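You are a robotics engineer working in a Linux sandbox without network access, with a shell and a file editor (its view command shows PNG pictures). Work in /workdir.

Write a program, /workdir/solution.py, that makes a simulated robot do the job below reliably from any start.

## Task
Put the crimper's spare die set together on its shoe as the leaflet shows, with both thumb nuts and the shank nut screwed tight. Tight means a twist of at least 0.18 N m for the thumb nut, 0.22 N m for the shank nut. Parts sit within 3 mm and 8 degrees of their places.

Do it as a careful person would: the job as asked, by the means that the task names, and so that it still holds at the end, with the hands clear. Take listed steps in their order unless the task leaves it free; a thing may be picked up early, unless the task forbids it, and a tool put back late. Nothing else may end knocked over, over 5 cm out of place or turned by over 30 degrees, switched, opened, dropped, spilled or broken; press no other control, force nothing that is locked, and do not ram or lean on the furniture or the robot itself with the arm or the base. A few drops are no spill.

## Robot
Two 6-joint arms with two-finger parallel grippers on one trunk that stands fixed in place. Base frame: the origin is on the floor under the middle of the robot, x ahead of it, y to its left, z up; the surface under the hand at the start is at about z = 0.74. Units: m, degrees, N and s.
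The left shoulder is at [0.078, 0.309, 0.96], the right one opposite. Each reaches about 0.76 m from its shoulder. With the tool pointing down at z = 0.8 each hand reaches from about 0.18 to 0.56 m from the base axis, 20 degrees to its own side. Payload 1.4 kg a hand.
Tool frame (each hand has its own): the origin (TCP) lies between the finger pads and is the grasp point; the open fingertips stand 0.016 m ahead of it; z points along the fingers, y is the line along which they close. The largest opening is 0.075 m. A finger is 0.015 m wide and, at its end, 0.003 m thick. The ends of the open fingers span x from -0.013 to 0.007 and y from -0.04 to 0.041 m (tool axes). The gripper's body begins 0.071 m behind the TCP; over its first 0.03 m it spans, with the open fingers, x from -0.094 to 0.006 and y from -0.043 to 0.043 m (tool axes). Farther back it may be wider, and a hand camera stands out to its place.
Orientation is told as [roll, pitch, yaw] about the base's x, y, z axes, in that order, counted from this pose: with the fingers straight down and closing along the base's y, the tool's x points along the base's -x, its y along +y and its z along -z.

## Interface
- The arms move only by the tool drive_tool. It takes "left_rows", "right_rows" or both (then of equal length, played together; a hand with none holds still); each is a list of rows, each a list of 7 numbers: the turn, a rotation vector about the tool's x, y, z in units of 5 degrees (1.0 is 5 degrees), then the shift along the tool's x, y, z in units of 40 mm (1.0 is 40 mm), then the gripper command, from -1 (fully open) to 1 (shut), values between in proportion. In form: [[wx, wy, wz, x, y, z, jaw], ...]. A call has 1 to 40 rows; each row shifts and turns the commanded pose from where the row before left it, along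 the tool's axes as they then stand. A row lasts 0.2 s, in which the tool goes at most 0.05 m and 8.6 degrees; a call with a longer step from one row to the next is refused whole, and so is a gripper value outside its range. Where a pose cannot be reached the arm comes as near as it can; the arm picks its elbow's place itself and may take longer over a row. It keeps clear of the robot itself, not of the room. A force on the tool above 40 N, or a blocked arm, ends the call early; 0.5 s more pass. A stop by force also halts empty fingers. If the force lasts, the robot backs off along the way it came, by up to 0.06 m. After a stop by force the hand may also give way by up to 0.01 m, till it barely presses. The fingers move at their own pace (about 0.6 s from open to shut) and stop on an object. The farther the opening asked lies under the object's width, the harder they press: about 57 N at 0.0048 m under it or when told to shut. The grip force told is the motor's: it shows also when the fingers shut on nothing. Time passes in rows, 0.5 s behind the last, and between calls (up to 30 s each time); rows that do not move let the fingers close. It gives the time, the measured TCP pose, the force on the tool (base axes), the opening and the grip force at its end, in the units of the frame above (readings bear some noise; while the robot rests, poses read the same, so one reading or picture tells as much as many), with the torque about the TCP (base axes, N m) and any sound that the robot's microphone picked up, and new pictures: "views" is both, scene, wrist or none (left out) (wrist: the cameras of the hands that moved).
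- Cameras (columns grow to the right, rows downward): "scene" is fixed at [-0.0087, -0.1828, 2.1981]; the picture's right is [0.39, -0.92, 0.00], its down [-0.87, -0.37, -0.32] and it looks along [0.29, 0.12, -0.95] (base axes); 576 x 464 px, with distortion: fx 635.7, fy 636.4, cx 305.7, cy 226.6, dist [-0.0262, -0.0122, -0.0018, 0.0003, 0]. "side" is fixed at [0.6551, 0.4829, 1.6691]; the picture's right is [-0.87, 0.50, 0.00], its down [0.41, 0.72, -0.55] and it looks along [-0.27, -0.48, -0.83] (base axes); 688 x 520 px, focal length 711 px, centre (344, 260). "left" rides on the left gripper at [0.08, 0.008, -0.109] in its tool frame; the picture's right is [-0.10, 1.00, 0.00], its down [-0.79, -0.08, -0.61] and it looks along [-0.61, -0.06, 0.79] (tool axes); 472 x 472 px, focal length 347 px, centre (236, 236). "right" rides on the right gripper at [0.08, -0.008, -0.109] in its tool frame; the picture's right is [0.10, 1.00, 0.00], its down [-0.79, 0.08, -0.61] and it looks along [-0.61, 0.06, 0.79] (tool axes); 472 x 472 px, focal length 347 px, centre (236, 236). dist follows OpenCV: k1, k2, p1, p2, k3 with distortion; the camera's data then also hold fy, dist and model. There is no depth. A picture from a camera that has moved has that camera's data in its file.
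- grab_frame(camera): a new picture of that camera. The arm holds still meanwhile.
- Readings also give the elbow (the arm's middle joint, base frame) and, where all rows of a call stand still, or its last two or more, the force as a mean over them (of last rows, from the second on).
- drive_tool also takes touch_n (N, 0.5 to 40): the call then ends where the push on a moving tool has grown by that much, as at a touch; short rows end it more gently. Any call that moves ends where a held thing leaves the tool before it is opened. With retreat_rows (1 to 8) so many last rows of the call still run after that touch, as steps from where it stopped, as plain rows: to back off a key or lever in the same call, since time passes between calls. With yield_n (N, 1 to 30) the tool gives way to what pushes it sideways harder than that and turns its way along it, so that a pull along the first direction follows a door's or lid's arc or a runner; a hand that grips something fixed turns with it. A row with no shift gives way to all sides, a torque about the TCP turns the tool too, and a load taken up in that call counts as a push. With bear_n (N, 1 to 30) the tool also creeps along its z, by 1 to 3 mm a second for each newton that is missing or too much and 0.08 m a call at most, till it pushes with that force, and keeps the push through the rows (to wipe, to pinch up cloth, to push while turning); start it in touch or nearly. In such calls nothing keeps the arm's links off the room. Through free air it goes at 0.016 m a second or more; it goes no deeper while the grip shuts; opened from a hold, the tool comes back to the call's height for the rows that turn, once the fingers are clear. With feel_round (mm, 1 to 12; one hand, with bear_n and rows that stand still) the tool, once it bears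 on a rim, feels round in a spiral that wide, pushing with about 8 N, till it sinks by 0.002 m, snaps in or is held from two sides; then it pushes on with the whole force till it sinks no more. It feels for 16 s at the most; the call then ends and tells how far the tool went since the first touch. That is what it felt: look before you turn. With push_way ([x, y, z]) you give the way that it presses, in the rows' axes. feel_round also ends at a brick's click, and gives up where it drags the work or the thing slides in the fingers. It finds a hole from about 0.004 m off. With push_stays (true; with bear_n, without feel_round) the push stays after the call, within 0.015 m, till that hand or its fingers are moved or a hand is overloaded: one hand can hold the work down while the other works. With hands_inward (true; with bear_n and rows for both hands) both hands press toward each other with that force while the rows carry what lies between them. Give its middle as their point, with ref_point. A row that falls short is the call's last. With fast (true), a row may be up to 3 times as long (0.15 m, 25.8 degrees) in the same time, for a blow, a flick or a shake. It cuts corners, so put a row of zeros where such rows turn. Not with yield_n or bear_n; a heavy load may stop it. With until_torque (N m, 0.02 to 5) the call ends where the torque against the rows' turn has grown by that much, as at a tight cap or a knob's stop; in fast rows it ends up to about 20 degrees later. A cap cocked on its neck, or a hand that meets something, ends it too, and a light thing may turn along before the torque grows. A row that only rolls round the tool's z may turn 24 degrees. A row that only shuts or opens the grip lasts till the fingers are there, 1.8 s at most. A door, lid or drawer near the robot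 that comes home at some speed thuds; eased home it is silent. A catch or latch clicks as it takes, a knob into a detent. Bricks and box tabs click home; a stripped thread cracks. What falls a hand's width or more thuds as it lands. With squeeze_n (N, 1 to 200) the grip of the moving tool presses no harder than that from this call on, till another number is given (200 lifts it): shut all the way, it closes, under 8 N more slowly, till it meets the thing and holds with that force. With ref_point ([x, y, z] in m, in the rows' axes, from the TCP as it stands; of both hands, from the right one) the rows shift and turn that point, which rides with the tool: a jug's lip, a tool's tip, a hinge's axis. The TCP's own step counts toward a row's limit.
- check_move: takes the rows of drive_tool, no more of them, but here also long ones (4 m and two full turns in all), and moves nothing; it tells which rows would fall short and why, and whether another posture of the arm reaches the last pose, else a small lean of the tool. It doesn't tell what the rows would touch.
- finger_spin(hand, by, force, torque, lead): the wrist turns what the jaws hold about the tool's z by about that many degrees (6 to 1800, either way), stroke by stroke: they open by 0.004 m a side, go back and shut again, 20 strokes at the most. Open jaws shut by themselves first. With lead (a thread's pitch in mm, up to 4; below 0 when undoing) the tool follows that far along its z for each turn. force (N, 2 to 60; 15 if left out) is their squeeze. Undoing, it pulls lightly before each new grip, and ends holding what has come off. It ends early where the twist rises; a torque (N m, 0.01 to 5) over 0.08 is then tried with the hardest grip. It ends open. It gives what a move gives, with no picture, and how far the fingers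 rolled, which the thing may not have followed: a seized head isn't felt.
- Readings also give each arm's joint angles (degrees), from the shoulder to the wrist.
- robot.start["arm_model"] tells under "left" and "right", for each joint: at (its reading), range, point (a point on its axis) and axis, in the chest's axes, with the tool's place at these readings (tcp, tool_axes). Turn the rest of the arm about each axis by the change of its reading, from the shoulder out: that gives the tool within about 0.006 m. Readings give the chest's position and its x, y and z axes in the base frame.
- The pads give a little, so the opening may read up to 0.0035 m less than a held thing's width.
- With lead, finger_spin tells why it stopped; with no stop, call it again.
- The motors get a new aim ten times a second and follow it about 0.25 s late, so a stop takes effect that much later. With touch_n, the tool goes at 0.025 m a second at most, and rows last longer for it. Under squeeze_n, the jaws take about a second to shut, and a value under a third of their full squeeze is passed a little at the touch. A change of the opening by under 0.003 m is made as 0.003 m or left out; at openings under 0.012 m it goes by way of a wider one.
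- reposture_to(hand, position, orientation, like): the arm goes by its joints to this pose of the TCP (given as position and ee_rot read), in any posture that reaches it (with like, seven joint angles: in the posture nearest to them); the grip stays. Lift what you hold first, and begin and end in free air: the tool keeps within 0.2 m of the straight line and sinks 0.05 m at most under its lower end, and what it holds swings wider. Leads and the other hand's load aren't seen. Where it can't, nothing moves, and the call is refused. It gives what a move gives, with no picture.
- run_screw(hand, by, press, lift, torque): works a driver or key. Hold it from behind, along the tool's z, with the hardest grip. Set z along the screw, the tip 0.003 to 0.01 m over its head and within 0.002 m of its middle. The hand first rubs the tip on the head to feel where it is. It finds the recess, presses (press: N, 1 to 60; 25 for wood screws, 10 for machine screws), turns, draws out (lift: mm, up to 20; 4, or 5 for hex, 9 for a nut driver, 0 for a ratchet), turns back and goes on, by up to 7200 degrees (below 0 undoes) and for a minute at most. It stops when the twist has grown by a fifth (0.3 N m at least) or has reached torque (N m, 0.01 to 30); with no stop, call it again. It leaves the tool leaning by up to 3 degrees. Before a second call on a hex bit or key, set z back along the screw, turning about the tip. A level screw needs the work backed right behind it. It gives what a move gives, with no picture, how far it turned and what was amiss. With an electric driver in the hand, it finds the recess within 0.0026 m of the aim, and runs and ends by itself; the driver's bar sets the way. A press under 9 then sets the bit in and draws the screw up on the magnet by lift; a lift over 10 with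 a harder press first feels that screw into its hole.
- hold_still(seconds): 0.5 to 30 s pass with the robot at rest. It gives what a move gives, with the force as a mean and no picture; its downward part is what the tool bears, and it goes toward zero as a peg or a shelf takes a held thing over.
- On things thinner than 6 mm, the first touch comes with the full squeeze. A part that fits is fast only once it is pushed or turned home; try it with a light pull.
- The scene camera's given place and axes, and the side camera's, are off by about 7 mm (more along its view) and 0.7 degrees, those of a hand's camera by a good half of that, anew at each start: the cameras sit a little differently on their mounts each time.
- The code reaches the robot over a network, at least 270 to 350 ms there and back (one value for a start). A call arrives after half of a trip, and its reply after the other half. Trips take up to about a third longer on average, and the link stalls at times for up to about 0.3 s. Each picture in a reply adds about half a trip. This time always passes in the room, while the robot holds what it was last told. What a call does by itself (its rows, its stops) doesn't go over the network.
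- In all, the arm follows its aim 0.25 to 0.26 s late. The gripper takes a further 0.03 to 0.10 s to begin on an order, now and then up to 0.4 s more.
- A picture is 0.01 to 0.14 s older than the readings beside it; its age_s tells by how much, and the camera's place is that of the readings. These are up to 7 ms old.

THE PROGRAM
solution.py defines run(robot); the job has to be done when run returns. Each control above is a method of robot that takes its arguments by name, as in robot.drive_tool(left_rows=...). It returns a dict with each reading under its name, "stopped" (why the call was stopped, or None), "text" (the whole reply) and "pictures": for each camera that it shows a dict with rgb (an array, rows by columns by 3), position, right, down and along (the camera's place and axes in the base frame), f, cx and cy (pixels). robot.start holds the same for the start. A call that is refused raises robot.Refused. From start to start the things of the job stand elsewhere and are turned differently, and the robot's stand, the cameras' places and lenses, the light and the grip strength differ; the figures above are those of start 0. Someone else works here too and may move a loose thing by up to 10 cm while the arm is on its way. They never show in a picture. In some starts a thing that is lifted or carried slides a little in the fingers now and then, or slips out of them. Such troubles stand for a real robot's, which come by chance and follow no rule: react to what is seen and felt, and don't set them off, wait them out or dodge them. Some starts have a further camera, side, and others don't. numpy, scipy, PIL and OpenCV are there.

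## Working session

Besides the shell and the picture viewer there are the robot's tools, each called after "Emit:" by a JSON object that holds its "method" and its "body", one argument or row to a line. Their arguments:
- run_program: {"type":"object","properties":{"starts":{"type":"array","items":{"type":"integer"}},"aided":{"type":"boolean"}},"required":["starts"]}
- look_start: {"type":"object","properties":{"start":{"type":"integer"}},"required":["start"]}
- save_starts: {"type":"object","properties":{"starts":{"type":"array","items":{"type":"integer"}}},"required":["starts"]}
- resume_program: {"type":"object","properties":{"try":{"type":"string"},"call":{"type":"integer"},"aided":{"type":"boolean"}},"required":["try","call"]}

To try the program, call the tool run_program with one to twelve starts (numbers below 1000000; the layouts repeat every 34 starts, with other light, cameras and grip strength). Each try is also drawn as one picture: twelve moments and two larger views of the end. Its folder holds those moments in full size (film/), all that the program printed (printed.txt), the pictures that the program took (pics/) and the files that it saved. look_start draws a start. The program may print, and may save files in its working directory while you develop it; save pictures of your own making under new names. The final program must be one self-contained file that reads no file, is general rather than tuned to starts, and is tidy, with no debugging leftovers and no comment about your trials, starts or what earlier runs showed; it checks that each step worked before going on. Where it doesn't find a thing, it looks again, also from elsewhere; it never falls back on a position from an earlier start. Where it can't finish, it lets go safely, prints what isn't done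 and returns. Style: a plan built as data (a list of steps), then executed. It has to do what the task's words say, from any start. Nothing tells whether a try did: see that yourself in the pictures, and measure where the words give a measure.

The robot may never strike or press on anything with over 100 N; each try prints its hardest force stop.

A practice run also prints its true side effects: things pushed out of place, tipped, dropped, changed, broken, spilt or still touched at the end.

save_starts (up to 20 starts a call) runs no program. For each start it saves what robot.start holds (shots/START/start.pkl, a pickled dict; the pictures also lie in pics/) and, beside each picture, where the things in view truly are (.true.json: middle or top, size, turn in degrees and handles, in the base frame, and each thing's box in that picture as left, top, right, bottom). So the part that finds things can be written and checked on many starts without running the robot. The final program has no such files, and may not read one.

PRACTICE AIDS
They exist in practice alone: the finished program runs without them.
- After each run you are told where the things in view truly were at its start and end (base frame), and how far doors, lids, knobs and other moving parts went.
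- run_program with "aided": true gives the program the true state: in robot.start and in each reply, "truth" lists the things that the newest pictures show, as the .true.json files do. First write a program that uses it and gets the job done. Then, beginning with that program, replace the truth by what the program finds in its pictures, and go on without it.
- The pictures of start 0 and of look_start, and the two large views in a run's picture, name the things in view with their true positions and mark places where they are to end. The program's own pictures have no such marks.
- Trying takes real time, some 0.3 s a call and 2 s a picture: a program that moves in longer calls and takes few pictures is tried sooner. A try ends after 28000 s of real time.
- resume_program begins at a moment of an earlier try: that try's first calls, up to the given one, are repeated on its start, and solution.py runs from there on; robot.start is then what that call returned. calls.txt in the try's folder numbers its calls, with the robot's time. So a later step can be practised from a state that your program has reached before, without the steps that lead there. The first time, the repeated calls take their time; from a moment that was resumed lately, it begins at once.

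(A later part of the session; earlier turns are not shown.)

View /workdir/tmp/a.png

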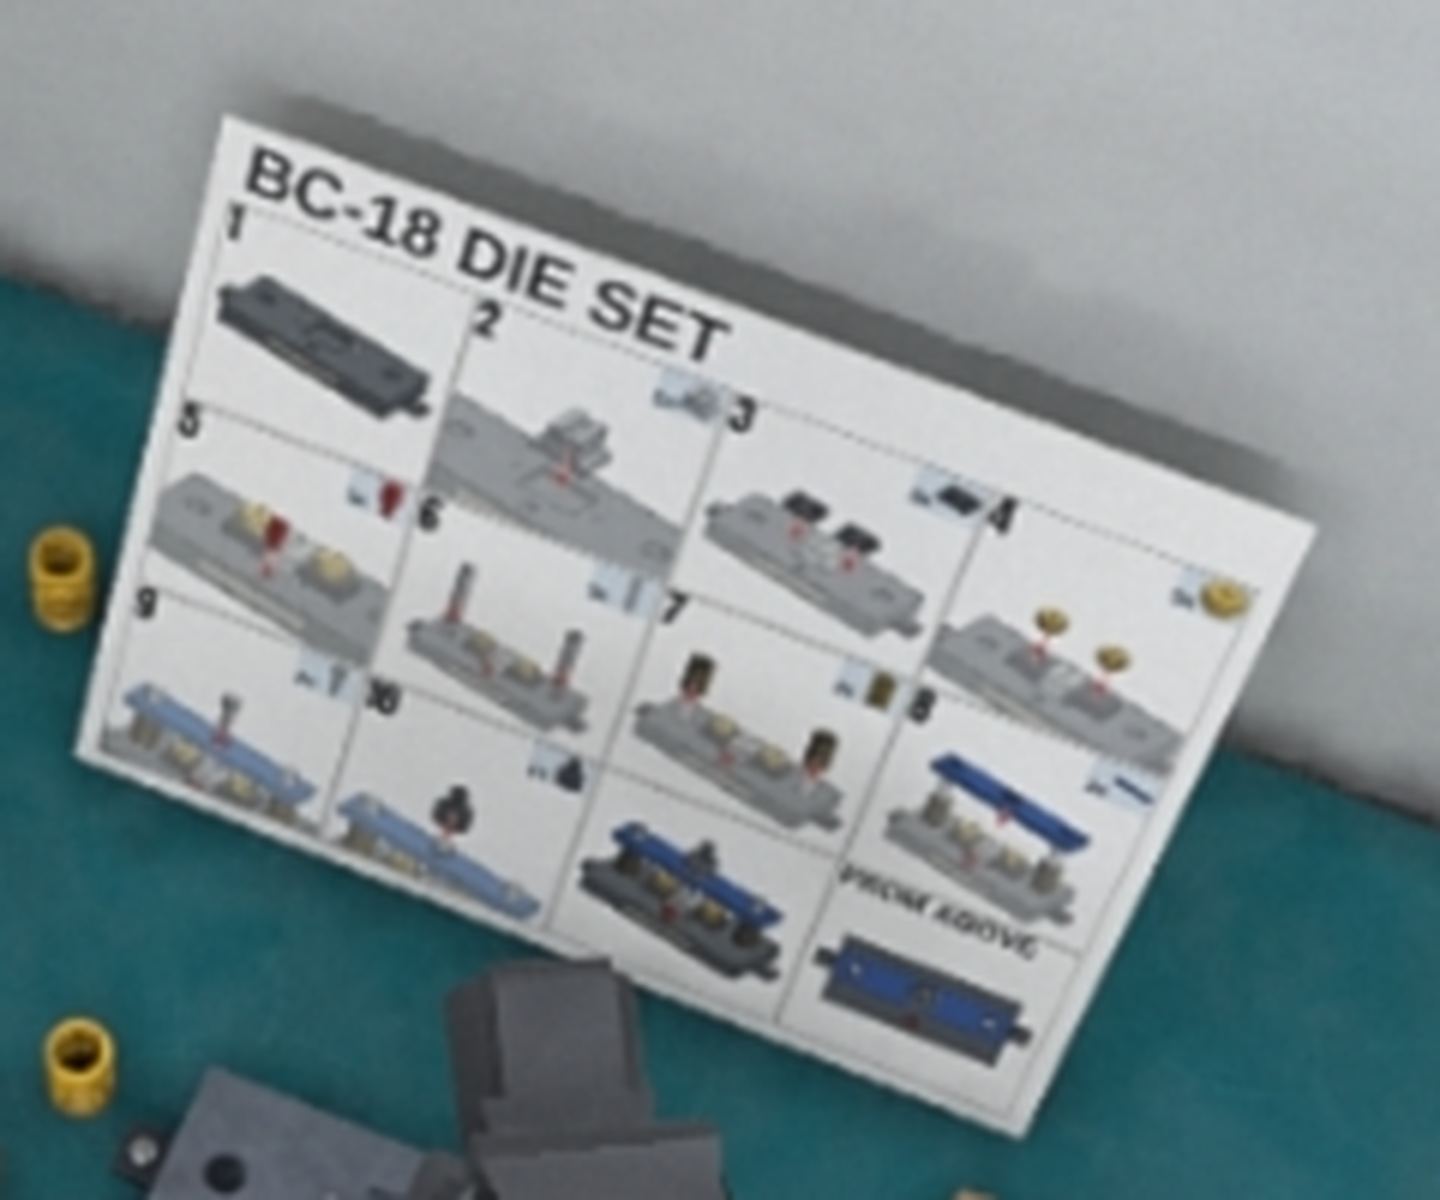

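View /workdir/tmp/b.png

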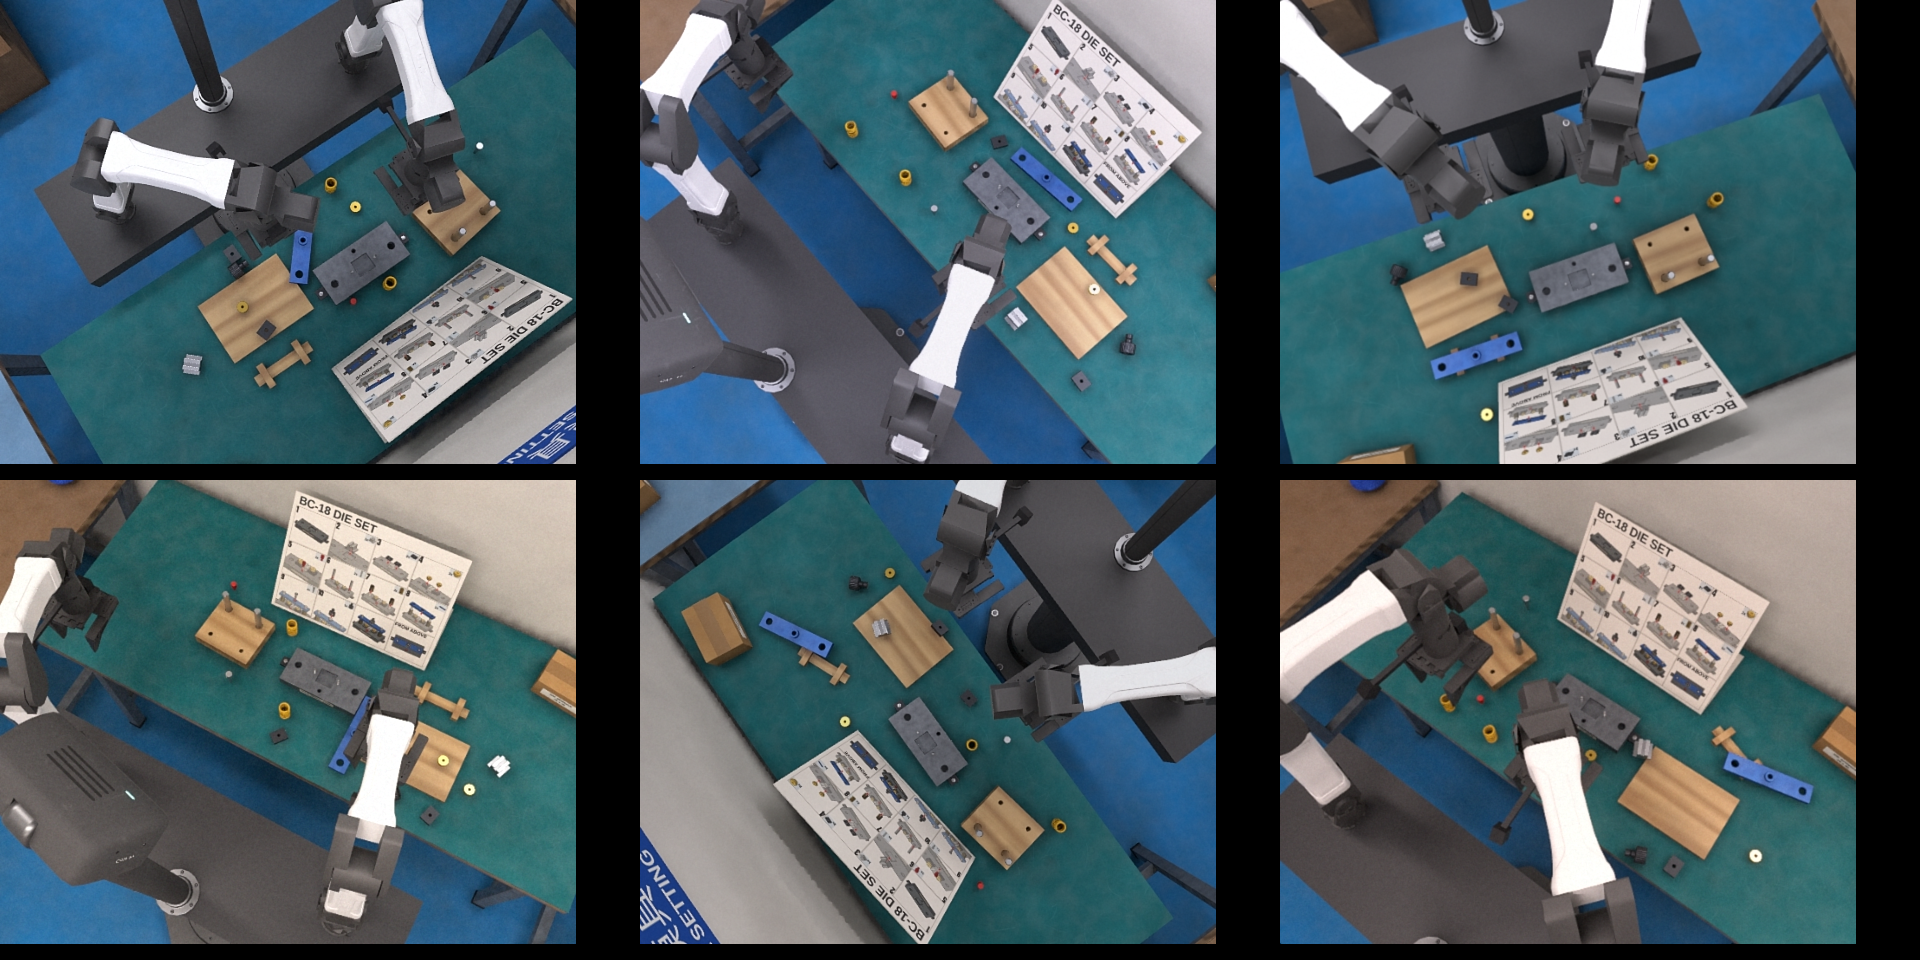

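```bash
cd /workdir; cat > tmp/tab.py <<'E'
import json,pickle,collections
import numpy as np
T={}
for s in range(34):
    T[s]=json.load(open(f'shots/{s}/pics/000_scene.true.json'))['things']
names=sorted({t['name'] for s in T for t in T[s]})
for n in names:
    print('==',n)
    for s in T:
        L=[t for t in T[s] if t['name']==n]
        print(s,' | '.join(f"{t['centre']} y{t['yaw']:.0f} t{t['tilt']} z{t['foot_top_z']}" for t in L))
E
python3 tmp/tab.py > tmp/tab.txt; grep -A34 -E "== (shank|punch plate|die block|curling)" tmp/tab.txt; grep == tmp/tab.txt
```

```text
== curling punch
0 [0.255, -0.007, 0.763] y-169 t0 z[0.74, 0.787]
1 [0.365, 0.441, 0.763] y-167 t0 z[0.74, 0.787]
2 [0.436, 0.059, 0.763] y64 t0 z[0.74, 0.787]
3 [0.439, 0.086, 0.763] y91 t0 z[0.74, 0.787]
4 [0.43, 0.174, 0.763] y-154 t0 z[0.74, 0.787]
5 [0.427, 0.177, 0.763] y99 t0 z[0.74, 0.787]
6 [0.676, 0.366, 0.763] y-139 t0 z[0.74, 0.787]
7 [0.547, 0.334, 0.763] y71 t0 z[0.74, 0.787]
8 [0.43, 0.175, 0.763] y-173 t0 z[0.74, 0.787]
9 [0.472, 0.095, 0.763] y-149 t0 z[0.74, 0.787]
10 [0.577, 0.037, 0.763] y163 t0 z[0.74, 0.787]
11 [0.369, 0.047, 0.763] y133 t0 z[0.74, 0.787]
12 [0.447, 0.01, 0.763] y177 t0 z[0.74, 0.787]
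13 [0.506, 0.279, 0.763] y110 t0 z[0.74, 0.787]
14 [0.303, 0.003, 0.763] y-126 t0 z[0.74, 0.787]
15 [0.48, 0.279, 0.763] y123 t0 z[0.74, 0.787]
16 [0.42, 0.352, 0.763] y-123 t0 z[0.74, 0.787]
17 [0.409, 0.408, 0.763] y34 t0 z[0.74, 0.787]
18 [0.287, 0.132, 0.763] y166 t0 z[0.74, 0.787]
19 [0.516, 0.31, 0.763] y-86 t0 z[0.74, 0.787]
20 [0.37, 0.119, 0.763] y-1 t0 z[0.74, 0.787]
21 [0.273, 0.216, 0.763] y148 t0 z[0.74, 0.787]
22 [0.417, 0.507, 0.763] y95 t0 z[0.74, 0.787]
23 [0.527, 0.255, 0.763] y-49 t0 z[0.74, 0.787]
24 [0.526, 0.202, 0.763] y17 t0 z[0.74, 0.787]
25 [0.602, 0.347, 0.763] y141 t0 z[0.74, 0.787]
26 [0.417, 0.146, 0.763] y62 t0 z[0.74, 0.787]
27 [0.684, 0.348, 0.763] y-121 t0 z[0.74, 0.787]
28 [0.551, 0.221, 0.763] y7 t0 z[0.74, 0.787]
29 [0.338, 0.103, 0.763] y145 t0 z[0.74, 0.787]
30 [0.335, 0.036, 0.763] y-53 t0 z[0.74, 0.787]
31 [0.709, 0.348, 0.763] y178 t0 z[0.74, 0.787]
32 [0.281, -0.058, 0.763] y-10 t0 z[0.74, 0.787]
33 [0.613, 0.213, 0.763] y5 t0 z[0.74, 0.787]
== die block
0 [0.33, -0.025, 0.751] y-141 t0 z[0.74, 0.763]
1 [0.408, -0.36, 0.751] y138 t0 z[0.74, 0.763]
2 [0.41, -0.247, 0.751] y178 t0 z[0.74, 0.763]
3 [0.347, -0.258, 0.751] y4 t0 z[0.74, 0.763]
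4 [0.533, -0.476, 0.751] y67 t0 z[0.74, 0.763]
5 [0.512, -0.22, 0.759] y-19 t0 z[0.748, 0.771]
6 [0.522, -0.073, 0.759] y115 t0 z[0.748, 0.771]
7 [0.298, -0.362, 0.757] y107 t14 z[0.74, 0.774]
8 [0.284, -0.272, 0.757] y111 t14 z[0.74, 0.773]
9 [0.318, -0.113, 0.751] y106 t0 z[0.74, 0.763]
10 [0.582, -0.034, 0.751] y-173 t0 z[0.74, 0.763]
11 [0.642, 0.077, 0.751] y126 t0 z[0.74, 0.763]
12 [0.586, -0.236, 0.759] y-152 t0 z[0.748, 0.771]
13 [0.292, -0.31, 0.751] y-156 t0 z[0.74, 0.763]
14 [0.314, -0.082, 0.751] y-131 t0 z[0.74, 0.763]
15 [0.48, -0.264, 0.759] y83 t0 z[0.748, 0.771]
16 [0.285, -0.239, 0.751] y-23 t0 z[0.74, 0.763]
17 [0.457, -0.112, 0.756] y59 t18 z[0.74, 0.773]
18 [0.279, -0.167, 0.756] y130 t11 z[0.74, 0.772]
19 [0.239, -0.137, 0.751] y97 t0 z[0.74, 0.763]
20 [0.349, -0.338, 0.751] y-64 t0 z[0.74, 0.763]
21 [0.335, 0.166, 0.751] y141 t0 z[0.74, 0.763]
22 [0.416, 0.094, 0.751] y3 t0 z[0.74, 0.763]
23 [0.461, -0.388, 0.751] y-23 t0 z[0.74, 0.763]
24 [0.45, -0.444, 0.759] y92 t0 z[0.748, 0.771]
25 [0.443, -0.228, 0.759] y46 t0 z[0.748, 0.771]
26 [0.404, 0.042, 0.751] y94 t0 z[0.74, 0.763]
27 [0.324, -0.391, 0.757] y-77 t13 z[0.74, 0.774]
28 [0.249, -0.316, 0.751] y-73 t0 z[0.74, 0.763]
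29 [0.342, -0.045, 0.751] y-156 t0 z[0.74, 0.763]
30 [0.427, 0.012, 0.751] y-163 t0 z[0.74, 0.763]
31 [0.355, -0.352, 0.751] y-75 t0 z[0.74, 0.763]
32 [0.268, -0.415, 0.756] y94 t16 z[0.74, 0.772]
33 [0.346, -0.327, 0.751] y-132 t0 z[0.74, 0.763]
--
== punch plate
0 [0.528, -0.388, 0.763] y100 t8 z[0.74, 0.787]
1 [0.317, -0.01, 0.754] y140 t3 z[0.74, 0.769]
2 [0.691, -0.053, 0.75] y-85 t0 z[0.74, 0.76]
3 [0.617, -0.239, 0.764] y-90 t0 z[0.754, 0.774]
4 [0.445, -0.152, 0.756] y0 t3 z[0.74, 0.771]
5 [0.69, -0.332, 0.76] y-62 t6 z[0.74, 0.78]
6 [0.62, -0.325, 0.761] y103 t7 z[0.74, 0.781]
7 [0.606, -0.291, 0.759] y3 t5 z[0.74, 0.777]
8 [0.518, -0.185, 0.757] y-102 t4 z[0.74, 0.775]
9 [0.598, -0.429, 0.758] y35 t29 z[0.74, 0.777]
10 [0.61, -0.368, 0.757] y-20 t23 z[0.74, 0.774]
11 [0.544, -0.324, 0.75] y-170 t0 z[0.74, 0.76]
12 [0.671, -0.082, 0.759] y-109 t5 z[0.74, 0.777]
13 [0.455, -0.459, 0.756] y-129 t3 z[0.74, 0.771]
14 [0.645, -0.35, 0.76] y4 t6 z[0.74, 0.78]
15 [0.498, -0.058, 0.756] y-177 t3 z[0.74, 0.772]
16 [0.568, -0.244, 0.764] y-72 t0 z[0.754, 0.774]
17 [0.52, -0.36, 0.75] y-178 t0 z[0.74, 0.76]
18 [0.604, -0.282, 0.754] y171 t2 z[0.74, 0.768]
19 [0.569, -0.273, 0.76] y19 t12 z[0.74, 0.78]
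20 [0.617, -0.316, 0.764] y-80 t0 z[0.754, 0.774]
21 [0.585, -0.173, 0.757] y-151 t22 z[0.74, 0.774]
22 [0.623, -0.111, 0.764] y-84 t0 z[0.754, 0.774]
23 [0.339, -0.374, 0.755] y-72 t14 z[0.74, 0.769]
24 [0.621, -0.41, 0.762] y-28 t7 z[0.74, 0.783]
25 [0.572, -0.262, 0.764] y-96 t10 z[0.747, 0.78]
26 [0.565, -0.008, 0.757] y-153 t4 z[0.74, 0.775]
27 [0.632, -0.342, 0.761] y-40 t8 z[0.74, 0.782]
28 [0.537, -0.066, 0.759] y-92 t5 z[0.74, 0.778]
29 [0.276, -0.028, 0.75] y-92 t0 z[0.74, 0.76]
30 [0.605, -0.22, 0.764] y88 t0 z[0.754, 0.774]
31 [0.512, -0.371, 0.758] y-121 t5 z[0.74, 0.776]
32 [0.509, -0.236, 0.764] y88 t0 z[0.754, 0.774]
33 [0.591, -0.272, 0.764] y94 t0 z[0.754, 0.774]
== shank nut
0 [0.254, -0.439, 0.757] y-132 t92 z[0.739, 0.775]
1 [0.289, -0.16, 0.757] y-178 t92 z[0.732, 0.782]
2 [0.554, -0.452, 0.757] y35 t92 z[0.739, 0.775]
3 [0.397, -0.356, 0.757] y-40 t92 z[0.739, 0.775]
4 [0.354, -0.283, 0.756] y-152 t114 z[0.727, 0.785]
5 [0.492, -0.342, 0.757] y135 t92 z[0.739, 0.775]
6 [0.326, -0.181, 0.757] y24 t92 z[0.737, 0.777]
7 [0.275, -0.22, 0.765] y-126 t92 z[0.747, 0.783]
8 [0.35, -0.113, 0.757] y-100 t92 z[0.739, 0.775]
9 [0.445, -0.496, 0.757] y7 t92 z[0.739, 0.775]
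10 [0.486, -0.22, 0.765] y166 t92 z[0.747, 0.783]
11 [0.359, -0.049, 0.757] y17 t92 z[0.739, 0.775]
12 [0.499, -0.103, 0.765] y78 t92 z[0.747, 0.783]
13 [0.363, -0.277, 0.765] y157 t92 z[0.747, 0.783]
14 [0.59, -0.113, 0.757] y168 t92 z[0.739, 0.775]
15 [0.412, -0.306, 0.757] y-122 t92 z[0.739, 0.775]
16 [0.326, -0.435, 0.757] y160 t92 z[0.739, 0.775]
17 [0.327, 0.025, 0.757] y5 t92 z[0.739, 0.775]
18 [0.237, -0.268, 0.757] y-41 t92 z[0.739, 0.775]
19 [0.269, -0.043, 0.757] y-17 t92 z[0.739, 0.775]
20 [0.404, -0.424, 0.757] y57 t92 z[0.739, 0.775]
21 [0.361, -0.119, 0.765] y81 t92 z[0.747, 0.783]
22 [0.421, -0.251, 0.765] y105 t92 z[0.747, 0.783]
23 [0.366, -0.175, 0.765] y54 t92 z[0.747, 0.783]
24 [0.303, -0.331, 0.757] y-157 t92 z[0.739, 0.775]
25 [0.502, -0.323, 0.765] y-84 t92 z[0.747, 0.783]
26 [0.596, 0.121, 0.757] y91 t92 z[0.739, 0.775]
27 [0.529, -0.157, 0.757] y-168 t95 z[0.735, 0.778]
28 [0.279, 0.005, 0.757] y-3 t92 z[0.739, 0.775]
29 [0.272, -0.158, 0.757] y87 t92 z[0.739, 0.775]
30 [0.547, -0.124, 0.756] y-57 t114 z[0.726, 0.787]
31 [0.324, -0.083, 0.757] y-180 t92 z[0.739, 0.775]
32 [0.493, -0.416, 0.757] y-179 t92 z[0.739, 0.775]
33 [0.358, -0.163, 0.757] y35 t92 z[0.739, 0.775]
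== curling punch
== die block
== die clamp
== die parts board
== die spring
== guide pillar
== leaflet
== pin holder
== plate rest
== punch plate
== shank nut
== strip stop pin
== thumb nut
```

Emit:
{"method": "look_start", "body": {
  "start": 3
}}

```text
t: 0.0
left_position: [0.3079, 0.1261, 0.9719]
left_ee_rot: [-0.7, -0.1, -0.4]
left_contact_force: [0.5, -0.8, -0.4]
left_wrist_torque: [0.02, 0.04, 0.03]
left_width: 0.0749
left_grip_force: 0.1
left_joint angles: [30.5, 14.4, 0.0, 90.1, 75.0, 89.4, 30.2]
left_elbow: [0.1338, 0.256, 1.216]
right_position: [0.3023, -0.1386, 1.0171]
right_ee_rot: [0.4, 0.2, 0.3]
right_contact_force: [0.6, -0.2, -0.1]
right_wrist_torque: [0.02, -0.01, 0.03]
right_width: 0.0749
right_grip_force: 0.0
right_joint angles: [29.2, 13.1, 0.0, 81.4, 85.4, 89.6, 28.9]
right_elbow: [0.1301, -0.2608, 1.217]
chest position: [0.0, -0.0, 0.9599]
chest axes: [[1.0, 0.0, 0.0], [0.0, 1.0, 0.0], [0.0, 0.0, 1.0]]
pictures: runs/003_start3/pics/000_scene.png, runs/003_start3/pics/000_right.png, runs/003_start3/pics/000_left.png, runs/003_start3/pics/000_side.png
```

```bash
cd /workdir; grep -A34 -E "== (die clamp|thumb nut|die spring)" tmp/tab.txt | sed 's/ t0//g; s/z\[0.74, 0.75\]//g; s/z\[0.74, 0.754\]//g; s/z\[0.74, 0.785\]//g'
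```

```text
== die clamp
0 [0.293, -0.155, 0.745] y105  | [0.252, -0.231, 0.745] y-107 
1 [0.252, -0.157, 0.745] y3  | [0.436, -0.186, 0.753] y109 z[0.748, 0.758]
2 [0.674, 0.091, 0.745] y154  | [0.422, -0.44, 0.745] y-97 
3 [0.536, -0.144, 0.753] y-137 z[0.748, 0.758] | [0.456, -0.209, 0.753] y66 z[0.748, 0.758]
4 [0.362, 0.004, 0.745] y143  | [0.355, -0.383, 0.745] y-17 
5 [0.439, 0.044, 0.745] y96  | [0.395, -0.138, 0.75] y95 t23 z[0.74, 0.761]
6 [0.423, 0.103, 0.745] y47  | [0.351, -0.257, 0.745] y177 
7 [0.306, 0.054, 0.745] y-42  | [0.269, -0.1, 0.745] y12 
8 [0.28, -0.152, 0.745] y-160  | [0.398, -0.497, 0.745] y40 
9 [0.303, -0.376, 0.745] y-120  | [0.412, -0.183, 0.745] y-162 
10 [0.383, -0.139, 0.745] y114  | [0.306, -0.303, 0.745] y-109 
11 [0.499, -0.178, 0.753] y-57 z[0.748, 0.758] | [0.362, -0.193, 0.745] y36 
12 [0.47, 0.105, 0.745] y167  | [0.393, -0.235, 0.745] y101 
13 [0.397, -0.151, 0.745] y171  | [0.29, -0.162, 0.745] y-1 
14 [0.532, 0.155, 0.745] y59  | [0.351, -0.006, 0.745] y13 
15 [0.431, 0.063, 0.745] y135  | [0.711, -0.318, 0.745] y-159 
16 [0.311, -0.014, 0.745] y-71  | [0.332, -0.138, 0.745] y-70 
17 [0.269, -0.245, 0.753] y-164 z[0.748, 0.758] | [0.668, -0.3, 0.745] y-12 
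18 [0.303, -0.234, 0.753] y-124 z[0.748, 0.758] | [0.532, -0.13, 0.745] y-95 
19 [0.286, 0.056, 0.745] y-54  | [0.283, -0.316, 0.75] y29 t13 z[0.74, 0.76]
20 [0.404, -0.059, 0.745] y108  | [0.445, -0.204, 0.753] y122 z[0.748, 0.758]
21 [0.466, -0.348, 0.745] y105  | [0.454, -0.233, 0.751] y-70 t18 z[0.74, 0.762]
22 [0.466, -0.365, 0.745] y42  | [0.409, 0.033, 0.745] y-48 
23 [0.552, -0.415, 0.745] y154  | [0.299, -0.142, 0.745] y33 
24 [0.37, -0.158, 0.745] y76  | [0.352, -0.543, 0.745] y40 
25 [0.71, -0.247, 0.745] y-157  | [0.552, -0.439, 0.745] y-117 
26 [0.596, 0.271, 0.745] y135  | [0.706, -0.191, 0.745] y54 
27 [0.562, -0.506, 0.745] y75  | [0.383, -0.23, 0.753] y113 z[0.748, 0.758]
28 [0.537, -0.289, 0.745] y57  | [0.438, -0.193, 0.753] y18 z[0.748, 0.758]
29 [0.429, -0.217, 0.753] y-79 z[0.748, 0.758] | [0.262, -0.365, 0.745] y-132 
30 [0.726, -0.226, 0.745] y14  | [0.481, -0.358, 0.752] y84 t23 z[0.74, 0.764]
31 [0.292, -0.153, 0.745] y-7  | [0.576, 0.022, 0.745] y-31 
32 [0.292, -0.127, 0.745] y72  | [0.636, -0.274, 0.745] y-169 
33 [0.478, -0.405, 0.751] y179 t28 z[0.74, 0.762] | [0.59, -0.468, 0.745] y-41 
--
== die spring
0 [0.651, 0.165, 0.762] y100  | [0.455, 0.068, 0.762] y119 
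1 [0.503, 0.094, 0.762] y-118  | [0.247, 0.114, 0.762] y81 
2 [0.425, 0.346, 0.762] y29  | [0.441, 0.166, 0.762] y-1 
3 [0.469, 0.368, 0.762] y-127  | [0.338, 0.262, 0.762] y93 
4 [0.618, 0.107, 0.762] y-113  | [0.417, 0.018, 0.762] y-116 
5 [0.501, 0.138, 0.762] y82  | [0.446, 0.416, 0.762] y-10 
6 [0.36, 0.346, 0.762] y3  | [0.357, 0.219, 0.762] y40 
7 [0.239, 0.234, 0.762] y-80  | [0.336, 0.432, 0.762] y-126 
8 [0.514, 0.04, 0.762] y20  | [0.34, -0.004, 0.762] y127 
9 [0.421, 0.006, 0.762] y-23  | [0.354, -0.015, 0.762] y38 
10 [0.531, 0.158, 0.762] y-74  | [0.582, 0.114, 0.762] y40 
11 [0.426, 0.164, 0.762] y-11  | [0.674, 0.379, 0.762] y-42 
12 [0.395, 0.156, 0.762] y149  | [0.518, 0.344, 0.762] y-132 
13 [0.581, -0.115, 0.762] y155  | [0.588, 0.019, 0.762] y113 
14 [0.766, 0.34, 0.762] y121  | [0.576, 0.254, 0.762] y-95 
15 [0.678, 0.056, 0.762] y23  | [0.393, 0.292, 0.762] y-43 
16 [0.345, 0.167, 0.762] y59  | [0.519, 0.357, 0.762] y14 
17 [0.515, 0.149, 0.762] y-80  | [0.452, 0.337, 0.762] y61 
18 [0.537, 0.146, 0.762] y-158  | [0.537, -0.008, 0.762] y-10 
19 [0.494, 0.209, 0.762] y44  | [0.597, 0.397, 0.762] y67 
20 [0.378, 0.287, 0.762] y6  | [0.71, 0.246, 0.762] y96 
21 [0.517, 0.32, 0.762] y-75  | [0.511, 0.487, 0.762] y-9 
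22 [0.398, 0.23, 0.762] y-70  | [0.452, 0.181, 0.762] y137 
23 [0.383, 0.131, 0.762] y-47  | [0.511, 0.355, 0.762] y-47 
24 [0.629, 0.268, 0.762] y-150  | [0.328, -0.004, 0.762] y98 
25 [0.35, 0.285, 0.762] y-138  | [0.429, -0.077, 0.762] y-11 
26 [0.403, 0.495, 0.762] y57  | [0.646, 0.124, 0.762] y104 
27 [0.587, 0.038, 0.762] y68  | [0.329, -0.022, 0.762] y-95 
28 [0.531, 0.068, 0.762] y-175  | [0.262, 0.285, 0.762] y-31 
29 [0.475, 0.401, 0.762] y-138  | [0.487, 0.229, 0.762] y52 
30 [0.52, 0.173, 0.762] y-73  | [0.487, 0.377, 0.762] y-28 
31 [0.34, 0.103, 0.762] y-175  | [0.295, 0.323, 0.762] y-16 
32 [0.533, 0.157, 0.762] y-11  | [0.579, 0.365, 0.762] y-26 
33 [0.449, 0.08, 0.762] y-72  | [0.757, 0.319, 0.762] y66 
--
== thumb nut
0 [0.351, -0.1, 0.747] y-93  | [0.386, -0.542, 0.747] y0 
1 [0.318, 0.133, 0.747] y-153  | [0.366, -0.201, 0.755] y-43 z[0.748, 0.762]
2 [0.584, -0.316, 0.755] y16 z[0.748, 0.762] | [0.652, -0.182, 0.747] y-100 
3 [0.74, -0.257, 0.747] y115  | [0.36, -0.041, 0.747] y-10 
4 [0.48, -0.358, 0.755] y-57 z[0.748, 0.762] | [0.448, -0.437, 0.747] y-69 
5 [0.414, -0.321, 0.747] y165  | [0.716, -0.087, 0.747] y178 
6 [0.446, 0.013, 0.747] y44  | [0.462, -0.381, 0.747] y-42 
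7 [0.326, -0.041, 0.747] y-43  | [0.333, -0.307, 0.755] y-143 z[0.748, 0.762]
8 [0.567, -0.447, 0.747] y8  | [0.278, -0.425, 0.747] y117 
9 [0.575, -0.08, 0.747] y59  | [0.299, -0.481, 0.747] y20 
10 [0.287, -0.12, 0.747] y116  | [0.313, -0.246, 0.747] y4 
11 [0.442, 0.088, 0.747] y-92  | [0.391, -0.337, 0.747] y-138 
12 [0.473, 0.05, 0.747] y-26  | [0.404, -0.159, 0.747] y-86 
13 [0.349, 0.106, 0.747] y155  | [0.292, -0.366, 0.747] y12 
14 [0.57, 0.053, 0.747] y130  | [0.38, -0.396, 0.747] y-133 
15 [0.449, -0.159, 0.755] y-4 z[0.748, 0.762] | [0.395, -0.226, 0.747] y-97 
16 [0.569, 0.059, 0.747] y-67  | [0.466, -0.209, 0.755] y-77 z[0.748, 0.762]
17 [0.274, -0.07, 0.747] y-164  | [0.429, -0.427, 0.747] y9 
18 [0.311, 0.009, 0.747] y110  | [0.294, -0.105, 0.747] y167 
19 [0.324, 0.145, 0.747] y-49  | [0.323, -0.023, 0.747] y174 
20 [0.62, -0.023, 0.747] y-74  | [0.362, -0.144, 0.747] y-53 
21 [0.281, 0.004, 0.747] y-106  | [0.439, -0.043, 0.755] y173 z[0.748, 0.762]
22 [0.611, 0.055, 0.747] y-175  | [0.448, -0.037, 0.747] y40 
23 [0.346, 0.045, 0.747] y-61  | [0.359, -0.04, 0.747] y51 
24 [0.574, -0.166, 0.747] y138  | [0.321, -0.072, 0.747] y-30 
25 [0.608, 0.081, 0.747] y-22  | [0.615, -0.108, 0.747] y76 
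26 [0.361, -0.167, 0.747] y131  | [0.356, -0.265, 0.747] y-42 
27 [0.358, 0.043, 0.747] y15  | [0.333, -0.111, 0.747] y-6 
28 [0.313, -0.051, 0.747] y-77  | [0.339, -0.207, 0.755] y-10 z[0.748, 0.762]
29 [0.351, 0.057, 0.747] y-9  | [0.535, 0.017, 0.747] y-5 
30 [0.348, -0.239, 0.747] y-145  | [0.516, -0.204, 0.755] y88 z[0.748, 0.762]
31 [0.667, -0.214, 0.747] y-133  | [0.372, -0.195, 0.755] y101 z[0.748, 0.762]
32 [0.338, -0.019, 0.747] y172  | [0.242, -0.261, 0.747] y38 
33 [0.471, -0.145, 0.747] y160  | [0.44, 0.018, 0.747] y-159 
```

View /workdir/runs/003_start3/pics/000_side.png

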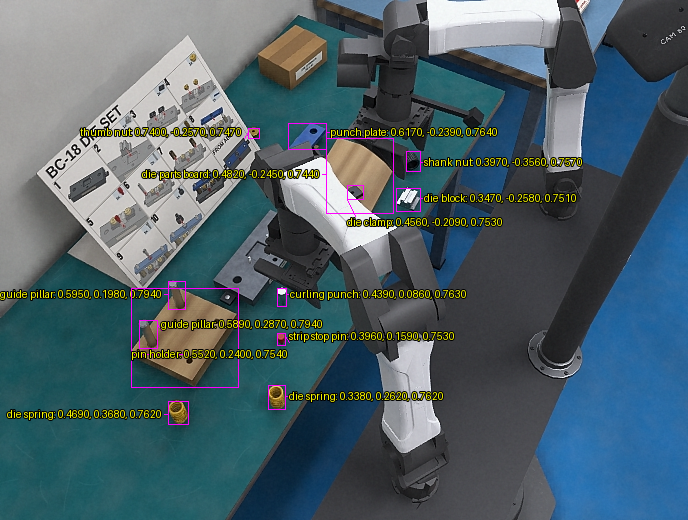

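```bash
cd /workdir; python3 - <<'E'
import json,pickle
import numpy as np
for s in range(34):
    T=json.load(open(f'shots/{s}/pics/000_scene.true.json'))['things']
    d=pickle.load(open(f'shots/{s}/start.pkl','rb'))
    def g(n):
        return ' '.join(f"{t['centre'][0]:.3f},{t['centre'][1]:.3f} y{t['yaw']:.0f}" for t in T if t['name']==n)
    print(s,'H',g('pin holder'),'| B',g('die parts board'),'| R',g('plate rest'),'| pin',g('strip stop pin'),'| L',[ (t['centre'],t['size'],t['yaw']) for t in T if t['name']=='leaflet'],'| cam',d['pictures']['scene']['position'].round(2), 'side' in d['pictures'])
E
```

```text
0 H 0.338,0.154 y-85 | B 0.372,-0.345 y-90 | R 0.529,-0.329 y-86 | pin 0.434,0.267 y73 | L [] | cam [-0.01 -0.18  2.2 ] True
1 H 0.457,0.312 y-82 | B 0.381,-0.178 y-89 | R  | pin 0.491,0.006 y-15 | L [([0.672, 0.098, 0.873], [0.42, 0.193, 0.265], -88.0)] | cam [ 0.54 -0.15  2.15] True
2 H  | B 0.530,-0.302 y-92 | R  | pin 0.562,0.350 y-54 | L [] | cam [ 0.16 -0.28  2.17] True
3 H 0.552,0.240 y-86 | B 0.482,-0.245 y-84 | R 0.617,-0.239 y-90 | pin 0.396,0.159 y-113 | L [] | cam [ 0.61 -0.01  1.82] True
4 H 0.546,0.228 y-94 | B 0.472,-0.295 y-90 | R 0.617,-0.295 y-90 | pin 0.659,0.298 y-19 | L [] | cam [-0.03 -0.29  2.13] True
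5 H 0.558,0.341 y-80 | B 0.480,-0.175 y-86 | R  | pin 0.681,0.420 y146 | L [] | cam [0.53 0.08 1.9 ] True
6 H 0.528,0.346 y-104 | B 0.472,-0.195 y-90 | R  | pin 0.410,0.293 y-172 | L [] | cam [ 0.14 -0.2   1.82] True
7 H 0.409,0.286 y-89 | B 0.336,-0.248 y-97 | R  | pin 0.433,0.190 y-68 | L [([0.625, 0.065, 0.873], [0.42, 0.193, 0.265], -88.0)] | cam [0.6  0.07 1.85] True
8 H 0.499,0.227 y-87 | B 0.372,-0.345 y-90 | R 0.535,-0.322 y-89 | pin 0.502,-0.005 y-76 | L [] | cam [0.35 0.08 2.17] True
9 H 0.521,0.219 y-59 | B 0.422,-0.345 y-90 | R 0.561,-0.366 y-86 | pin 0.317,0.232 y-139 | L [] | cam [ 0.02 -0.28  2.18] True
10 H 0.367,0.200 y-60 | B 0.429,-0.324 y-90 | R 0.569,-0.270 y-82 | pin 0.608,0.245 y-154 | L [] | cam [0.62 0.03 2.23] True
11 H 0.428,0.296 y-54 | B 0.491,-0.177 y-93 | R  | pin 0.560,-0.038 y29 | L [] | cam [ 0.08 -0.15  1.8 ] True
12 H  | B 0.518,-0.177 y-95 | R 0.667,-0.195 y-90 | pin 0.509,0.150 y122 | L [] | cam [ 0.32 -0.14  1.73] True
13 H 0.434,0.262 y-58 | B 0.429,-0.307 y-99 | R 0.567,-0.295 y-90 | pin 0.440,0.125 y-87 | L [] | cam [ 0.46 -0.25  2.21] True
14 H 0.452,0.280 y-90 | B 0.422,-0.245 y-90 | R 0.564,-0.312 y-70 | pin 0.366,0.318 y159 | L [] | cam [0.17 0.28 1.86] True
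15 H 0.600,0.318 y-60 | B 0.522,-0.195 y-90 | R 0.667,-0.195 y-90 | pin 0.414,0.171 y103 | L [] | cam [ 0.65 -0.29  1.79] True
16 H 0.455,0.210 y-92 | B 0.405,-0.292 y-88 | R 0.581,-0.287 y-81 | pin 0.549,0.277 y47 | L [] | cam [0.2  0.09 1.85] True
17 H 0.308,0.241 y-88 | B 0.329,-0.233 y-81 | R 0.517,-0.245 y-90 | pin 0.241,0.089 y7 | L [] | cam [ 0.59 -0.04  1.86] True
18 H 0.403,0.308 y-107 | B 0.369,-0.250 y-93 | R 0.538,-0.283 y-96 | pin 0.598,0.334 y68 | L [] | cam [0.11 0.13 2.19] True
19 H 0.381,0.274 y-94 | B 0.372,-0.245 y-90 | R 0.526,-0.256 y-88 | pin 0.333,0.054 y-161 | L [] | cam [0.15 0.3  1.83] True
20 H 0.518,0.209 y-108 | B 0.469,-0.306 y-93 | R  | pin 0.428,0.000 y-88 | L [] | cam [0.64 0.03 1.8 ] True
21 H 0.399,0.338 y-94 | B 0.372,-0.145 y-90 | R 0.521,-0.118 y-96 | pin 0.484,0.447 y133 | L [] | cam [0.59 0.11 1.83] True
22 H 0.502,0.320 y-89 | B 0.472,-0.195 y-90 | R 0.623,-0.111 y-84 | pin 0.383,0.372 y-8 | L [] | cam [ 0.71 -0.06  1.82] True
23 H 0.361,0.272 y-74 | B 0.422,-0.245 y-90 | R 0.567,-0.245 y-90 | pin 0.506,0.139 y50 | L [] | cam [0.52 0.01 1.87] True
24 H 0.362,0.157 y-99 | B 0.422,-0.345 y-90 | R 0.577,-0.360 y-93 | pin 0.328,-0.131 y104 | L [] | cam [ 0.37 -0.16  1.9 ] True
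25 H 0.460,0.302 y-93 | B 0.462,-0.242 y-79 | R  | pin 0.662,0.022 y40 | L [] | cam [0.23 0.08 1.81] True
26 H 0.449,0.351 y-63 | B 0.497,-0.129 y-84 | R 0.617,-0.145 y-90 | pin 0.573,0.490 y-120 | L [] | cam [0.77 0.28 1.78] True
27 H 0.457,0.243 y-111 | B 0.390,-0.286 y-103 | R 0.574,-0.295 y-80 | pin 0.416,0.076 y73 | L [] | cam [ 0.72 -0.4   2.18] True
28 H 0.485,0.340 y-86 | B 0.372,-0.195 y-90 | R 0.528,-0.170 y-97 | pin 0.364,-0.010 y-7 | L [] | cam [0.53 0.05 2.17] True
29 H 0.350,0.238 y-97 | B 0.372,-0.245 y-90 | R 0.517,-0.245 y-90 | pin 0.625,0.287 y-139 | L [] | cam [ 0.6  -0.04  1.78] True
30 H 0.400,0.243 y-86 | B 0.471,-0.249 y-93 | R 0.623,-0.264 y-84 | pin 0.631,0.365 y26 | L [] | cam [0.21 0.02 1.85] True
31 H 0.501,0.332 y-88 | B 0.422,-0.195 y-90 | R 0.551,-0.247 y-98 | pin 0.355,0.038 y134 | L [] | cam [ 0.36 -0.2   1.88] True
32 H 0.317,0.243 y-94 | B 0.358,-0.305 y-90 | R 0.534,-0.260 y-90 | pin 0.398,0.349 y-25 | L [] | cam [ 0.59 -0.08  2.2 ] True
33 H 0.489,0.263 y-76 | B 0.472,-0.295 y-90 | R 0.616,-0.283 y-78 | pin 0.403,-0.156 y-78 | L [] | cam [ 0.13 -0.28  1.83] True
```

```bash
mkdir -p /workdir/src; cd /workdir; cat > src/exp1.py <<'E'
import numpy as np, time, pickle, os, sys
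from scipy.spatial.transform import Rotation as Rot
R0=np.diag([-1.,1,-1])
def R_of(rpy): return Rot.from_euler('xyz',rpy,degrees=True).as_matrix()@R0
def Rtool(yaw,tilt): return Rot.from_euler('z',yaw,degrees=True).as_matrix()@Rot.from_euler('y',-tilt,degrees=True).as_matrix()@R0
def run(robot):
    print(os.getcwd(), sys.version, os.cpu_count(), [m for m in dir(robot) if not m.startswith('_')])
    st=robot.start
    cmd={h:(np.array(st[h+'_position']),R_of(st[h+'_ee_rot'])) for h in('left','right')}
    def go(h,p,R,jaw=-1,views='none',step=0.03,**kw):
        p0,Rc=cmd[h]; p=np.array(p,float)
        rv=Rot.from_matrix(Rc.T@R).as_rotvec()
        n=int(max(1,np.ceil(np.linalg.norm(p-p0)/step),np.ceil(np.degrees(np.linalg.norm(rv))/7)))
        rows=[]
        for i in range(n):
            d=Rc.T@((p-p0)/n)
            rows.append(list(np.degrees(rv)/n/5)+list(d/0.04)+[jaw])
            Rc=Rc@Rot.from_rotvec(rv/n).as_matrix()
        rows.append([0]*6+[jaw])
        t=time.time()
        r=robot.drive_tool(**{h+'_rows':[[float(x) for x in w] for w in rows]},views=views,**kw)
        cmd[h]=(p,R)
        e=np.array(r[h+'_position'])-p
        er=np.degrees(Rot.from_matrix(R_of(r[h+'_ee_rot'])@R.T).as_rotvec())
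        print(h,'n',n,'t',r['t'],'err mm',(e*1000).round(1),'rot',er.round(1),'F',r[h+'_contact_force'],r['stopped'],'real',round(time.time()-t,2))
        return r
    r=go('right',[0.29,-0.158,0.90],Rtool(0,0)); print(r['text']); print({k:v for k,v in r.items() if k!='text'})
    for k in range(3): r=go('right',[0.29,-0.158,0.90],Rtool(0,0))
    for k in range(6): r=go('right',[0.29+0.001*(k+1),-0.158,0.90],Rtool(0,0))
    for k in range(6): r=go('right',[0.296-0.001*(k+1),-0.158,0.90],Rtool(0,0))
    for k in range(4): r=go('right',[0.29,-0.158,0.90+0.002*(k+1)],Rtool(0,0))
    print(robot.check_move(right_rows=[[0,0,0,-8,0,0,-1]]))
    for z in (0.99,0.92,0.86):
      for y in (-0.22,-0.12,-0.02,0.06):
        r=go('right',[0.50+(z-0.86)*0.5,y,z],Rtool(0,35 if z>0.87 else 30),views='wrist')
    print(r['text'])
    print({k:v for k,v in r['pictures']['right'].items() if k!='rgb'})
    r=go('right',[0.33,-0.2,0.97],Rtool(0,0),views='both')
E
cp src/exp1.py solution.py
```

```text
(no output)
```

Emit:
{"method": "run_program", "body": {
  "starts": [0]
}}

```text
start 0: the program ran to its end; ended at 54 s after 34 calls; force stops 0; side effects: none; picture: runs/004_start0/film.png
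truly, at the start (base frame, m): die block middle [0.33, -0.025, 0.751], turned -141.0 degrees; die clamp middle [0.293, -0.155, 0.745], turned 105.0 degrees; guide pillar middle [0.374, 0.202, 0.794], turned -85.0 degrees; die spring middle [0.651, 0.165, 0.762], turned 100.0 degrees; die clamp middle [0.252, -0.231, 0.745], turned -107.0 degrees; guide pillar middle [0.381, 0.112, 0.794], turned -85.0 degrees; die spring middle [0.455, 0.068, 0.762], turned 119.0 degrees; strip stop pin middle [0.434, 0.267, 0.753], turned 73.0 degrees; punch plate middle [0.528, -0.388, 0.763], turned 100.0 degrees; curling punch middle [0.255, -0.007, 0.763], turned -169.0 degrees; thumb nut middle [0.351, -0.1, 0.747], turned -93.0 degrees; thumb nut middle [0.386, -0.542, 0.747], turned 0.0 degrees; shank nut middle [0.254, -0.439, 0.757], turned -132.0 degrees; die parts board middle [0.372, -0.345, 0.744], turned -90.0 degrees; pin holder middle [0.338, 0.154, 0.754], turned -85.0 degrees; plate rest middle [0.529, -0.329, 0.747], turned -86.0 degrees
truly, at the end (base frame, m): die block middle [0.33, -0.025, 0.751], turned -141.0 degrees; die clamp middle [0.293, -0.155, 0.745], turned 105.0 degrees; guide pillar middle [0.374, 0.202, 0.794], turned -85.0 degrees; die spring middle [0.651, 0.165, 0.762], turned 100.0 degrees; die clamp middle [0.252, -0.231, 0.745], turned -107.0 degrees; guide pillar middle [0.381, 0.112, 0.794], turned -85.0 degrees; die spring middle [0.455, 0.068, 0.762], turned 119.0 degrees; strip stop pin middle [0.434, 0.267, 0.753], turned 73.0 degrees; punch plate middle [0.528, -0.388, 0.763], turned 100.0 degrees; curling punch middle [0.255, -0.007, 0.763], turned -169.0 degrees; thumb nut middle [0.351, -0.1, 0.747], turned -93.0 degrees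; thumb nut middle [0.386, -0.542, 0.747], turned 0.0 degrees; shank nut middle [0.254, -0.439, 0.757], turned -132.0 degrees; die parts board middle [0.372, -0.345, 0.744], turned -90.0 degrees; plate rest middle [0.529, -0.329, 0.747], turned -86.0 degrees; pin holder middle [0.338, 0.154, 0.754], turned -85.0 degrees
ort by 0.121 m and 0.0 degrees; no clear posture reaches the last pose from here; it does with the tool turned by [0.0, -30.0, 0.0] degrees about the base axes)', 'pictures': {}}
right n 10 t 27.6 err mm [-4.   1.4  2.5] rot [ 0.1  0.3 -0. ] F [-1.7, -0.7, -0.7] None real 1.79
right n 4 t 29.6 err mm [-1.8 -0.7  5.2] rot [ 0.2 -0.3  0.5] F [-2.5, -0.3, -0.9] None real 1.32
right n 4 t 31.1 err mm [  0.7 -32.3  15.5] rot [ 1.2 -2.   0.5] F [-0.4, -0.8, 0.5] None real 1.26
right n 3 t 32.4 err mm [  -1.5 -112.7    4.5] rot [ 0.4 -0.5  0.3] F [-1.0, -0.4, 0.5] None real 0.9
right n 10 t 35.5 err mm [  -4.5 -110.2   -5.5] rot [-0.3  1.1 -0.5] F [0.7, 0.5, -0.4] None real 1.77
right n 4 t 37.5 err mm [  -3.1 -109.1    0.2] rot [ 0.  -0.3  0.4] F [-1.0, -0.3, -0.3] None real 1.25
right n 4 t 39.4 err mm [  -4.5 -110.2   -0.4] rot [ 0.2 -0.4  0.5] F [-1.5, -1.4, -0.6] None real 1.17
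right n 3 t 41.2 err mm [  -3.8 -109.5    0.8] rot [ 0.3 -0.3  0.4] F [-0.9, -0.4, -0.2] None real 1.07
right n 10 t 44.3 err mm [  -4.9 -110.    -5.3] rot [-0.3  0.2 -0.6] F [1.0, 0.3, 0.4] None real 1.78
right n 4 t 46.3 err mm [  -1.4 -109.4    1.8] rot [ 0.4 -0.8  0.6] F [-0.5, 0.1, -0.2] None real 1.17
right n 4 t 48.2 err mm [  -3.  -108.     1.1] rot [ 0.5 -0.3  0.6] F [-1.1, -0.4, -0.1] None real 1.23
right n 3 t 49.9 err mm [  -2.7 -108.8    1.4] rot [ 0.6 -0.3  0.6] F [-1.5, -0.8, -0.3] None real 1.17
t: 49.9
left_position: [0.2834, 0.4323, 0.971]
left_ee_rot: [0.1, -0.3, 0.2]
left_contact_force: [-0.2, -0.5, -0.1]
left_wrist_torque: [-0.02, 0.0, 0.01]
left_width: 0.0751
left_grip_force: 0.0
left_joint angles: [-26.4, 5.4, 0.0, 100.9, 73.3, 90.0, -26.2]
left_elbow: [0.1, 0.32, 1.223]
right_position: [0.4973, -0.0488, 0.8614]
right_ee_rot: [0.7, -30.3, 0.2]
right_contact_force: [-1.5, -0.8, -0.3]
right_wrist_torque: [-0.01, -0.01, -0.03]
right_width: 0.0751
right_grip_force: 0.1
right_joint angles: [32.5, 39.7, 0.0, 80.2, 33.5, 105.0, 28.5]
right_elbow: [0.219, -0.199, 1.1629]
right joints allow a turn about the tool's z of: [90.0, -150.0]
chest position: [-0.0002, 0.0002, 0.9599]
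chest axes: [[1.0, 0.0, 0.0], [0.0, 1.0, 0.0], [0.0, 0.0, 1.0]]
{'position': array([ 0.3735, -0.0583,  0.9158]), 'right': array([-0.0929,  0.995 , -0.0379]), 'down': array([0.3717, 0.07  , 0.9257]), 'along': array([ 0.9237,  0.0719, -0.3764]), 'f': 347.0, 'cx': 236.0, 'cy': 236.0, 'age_s': 0.105}
right n 11 t 53.3 err mm [  -3.4 -108.5   -6.4] rot [-0.4  0.9 -0.1] F [-0.9, 0.5, -0.9] None real 2.23
```

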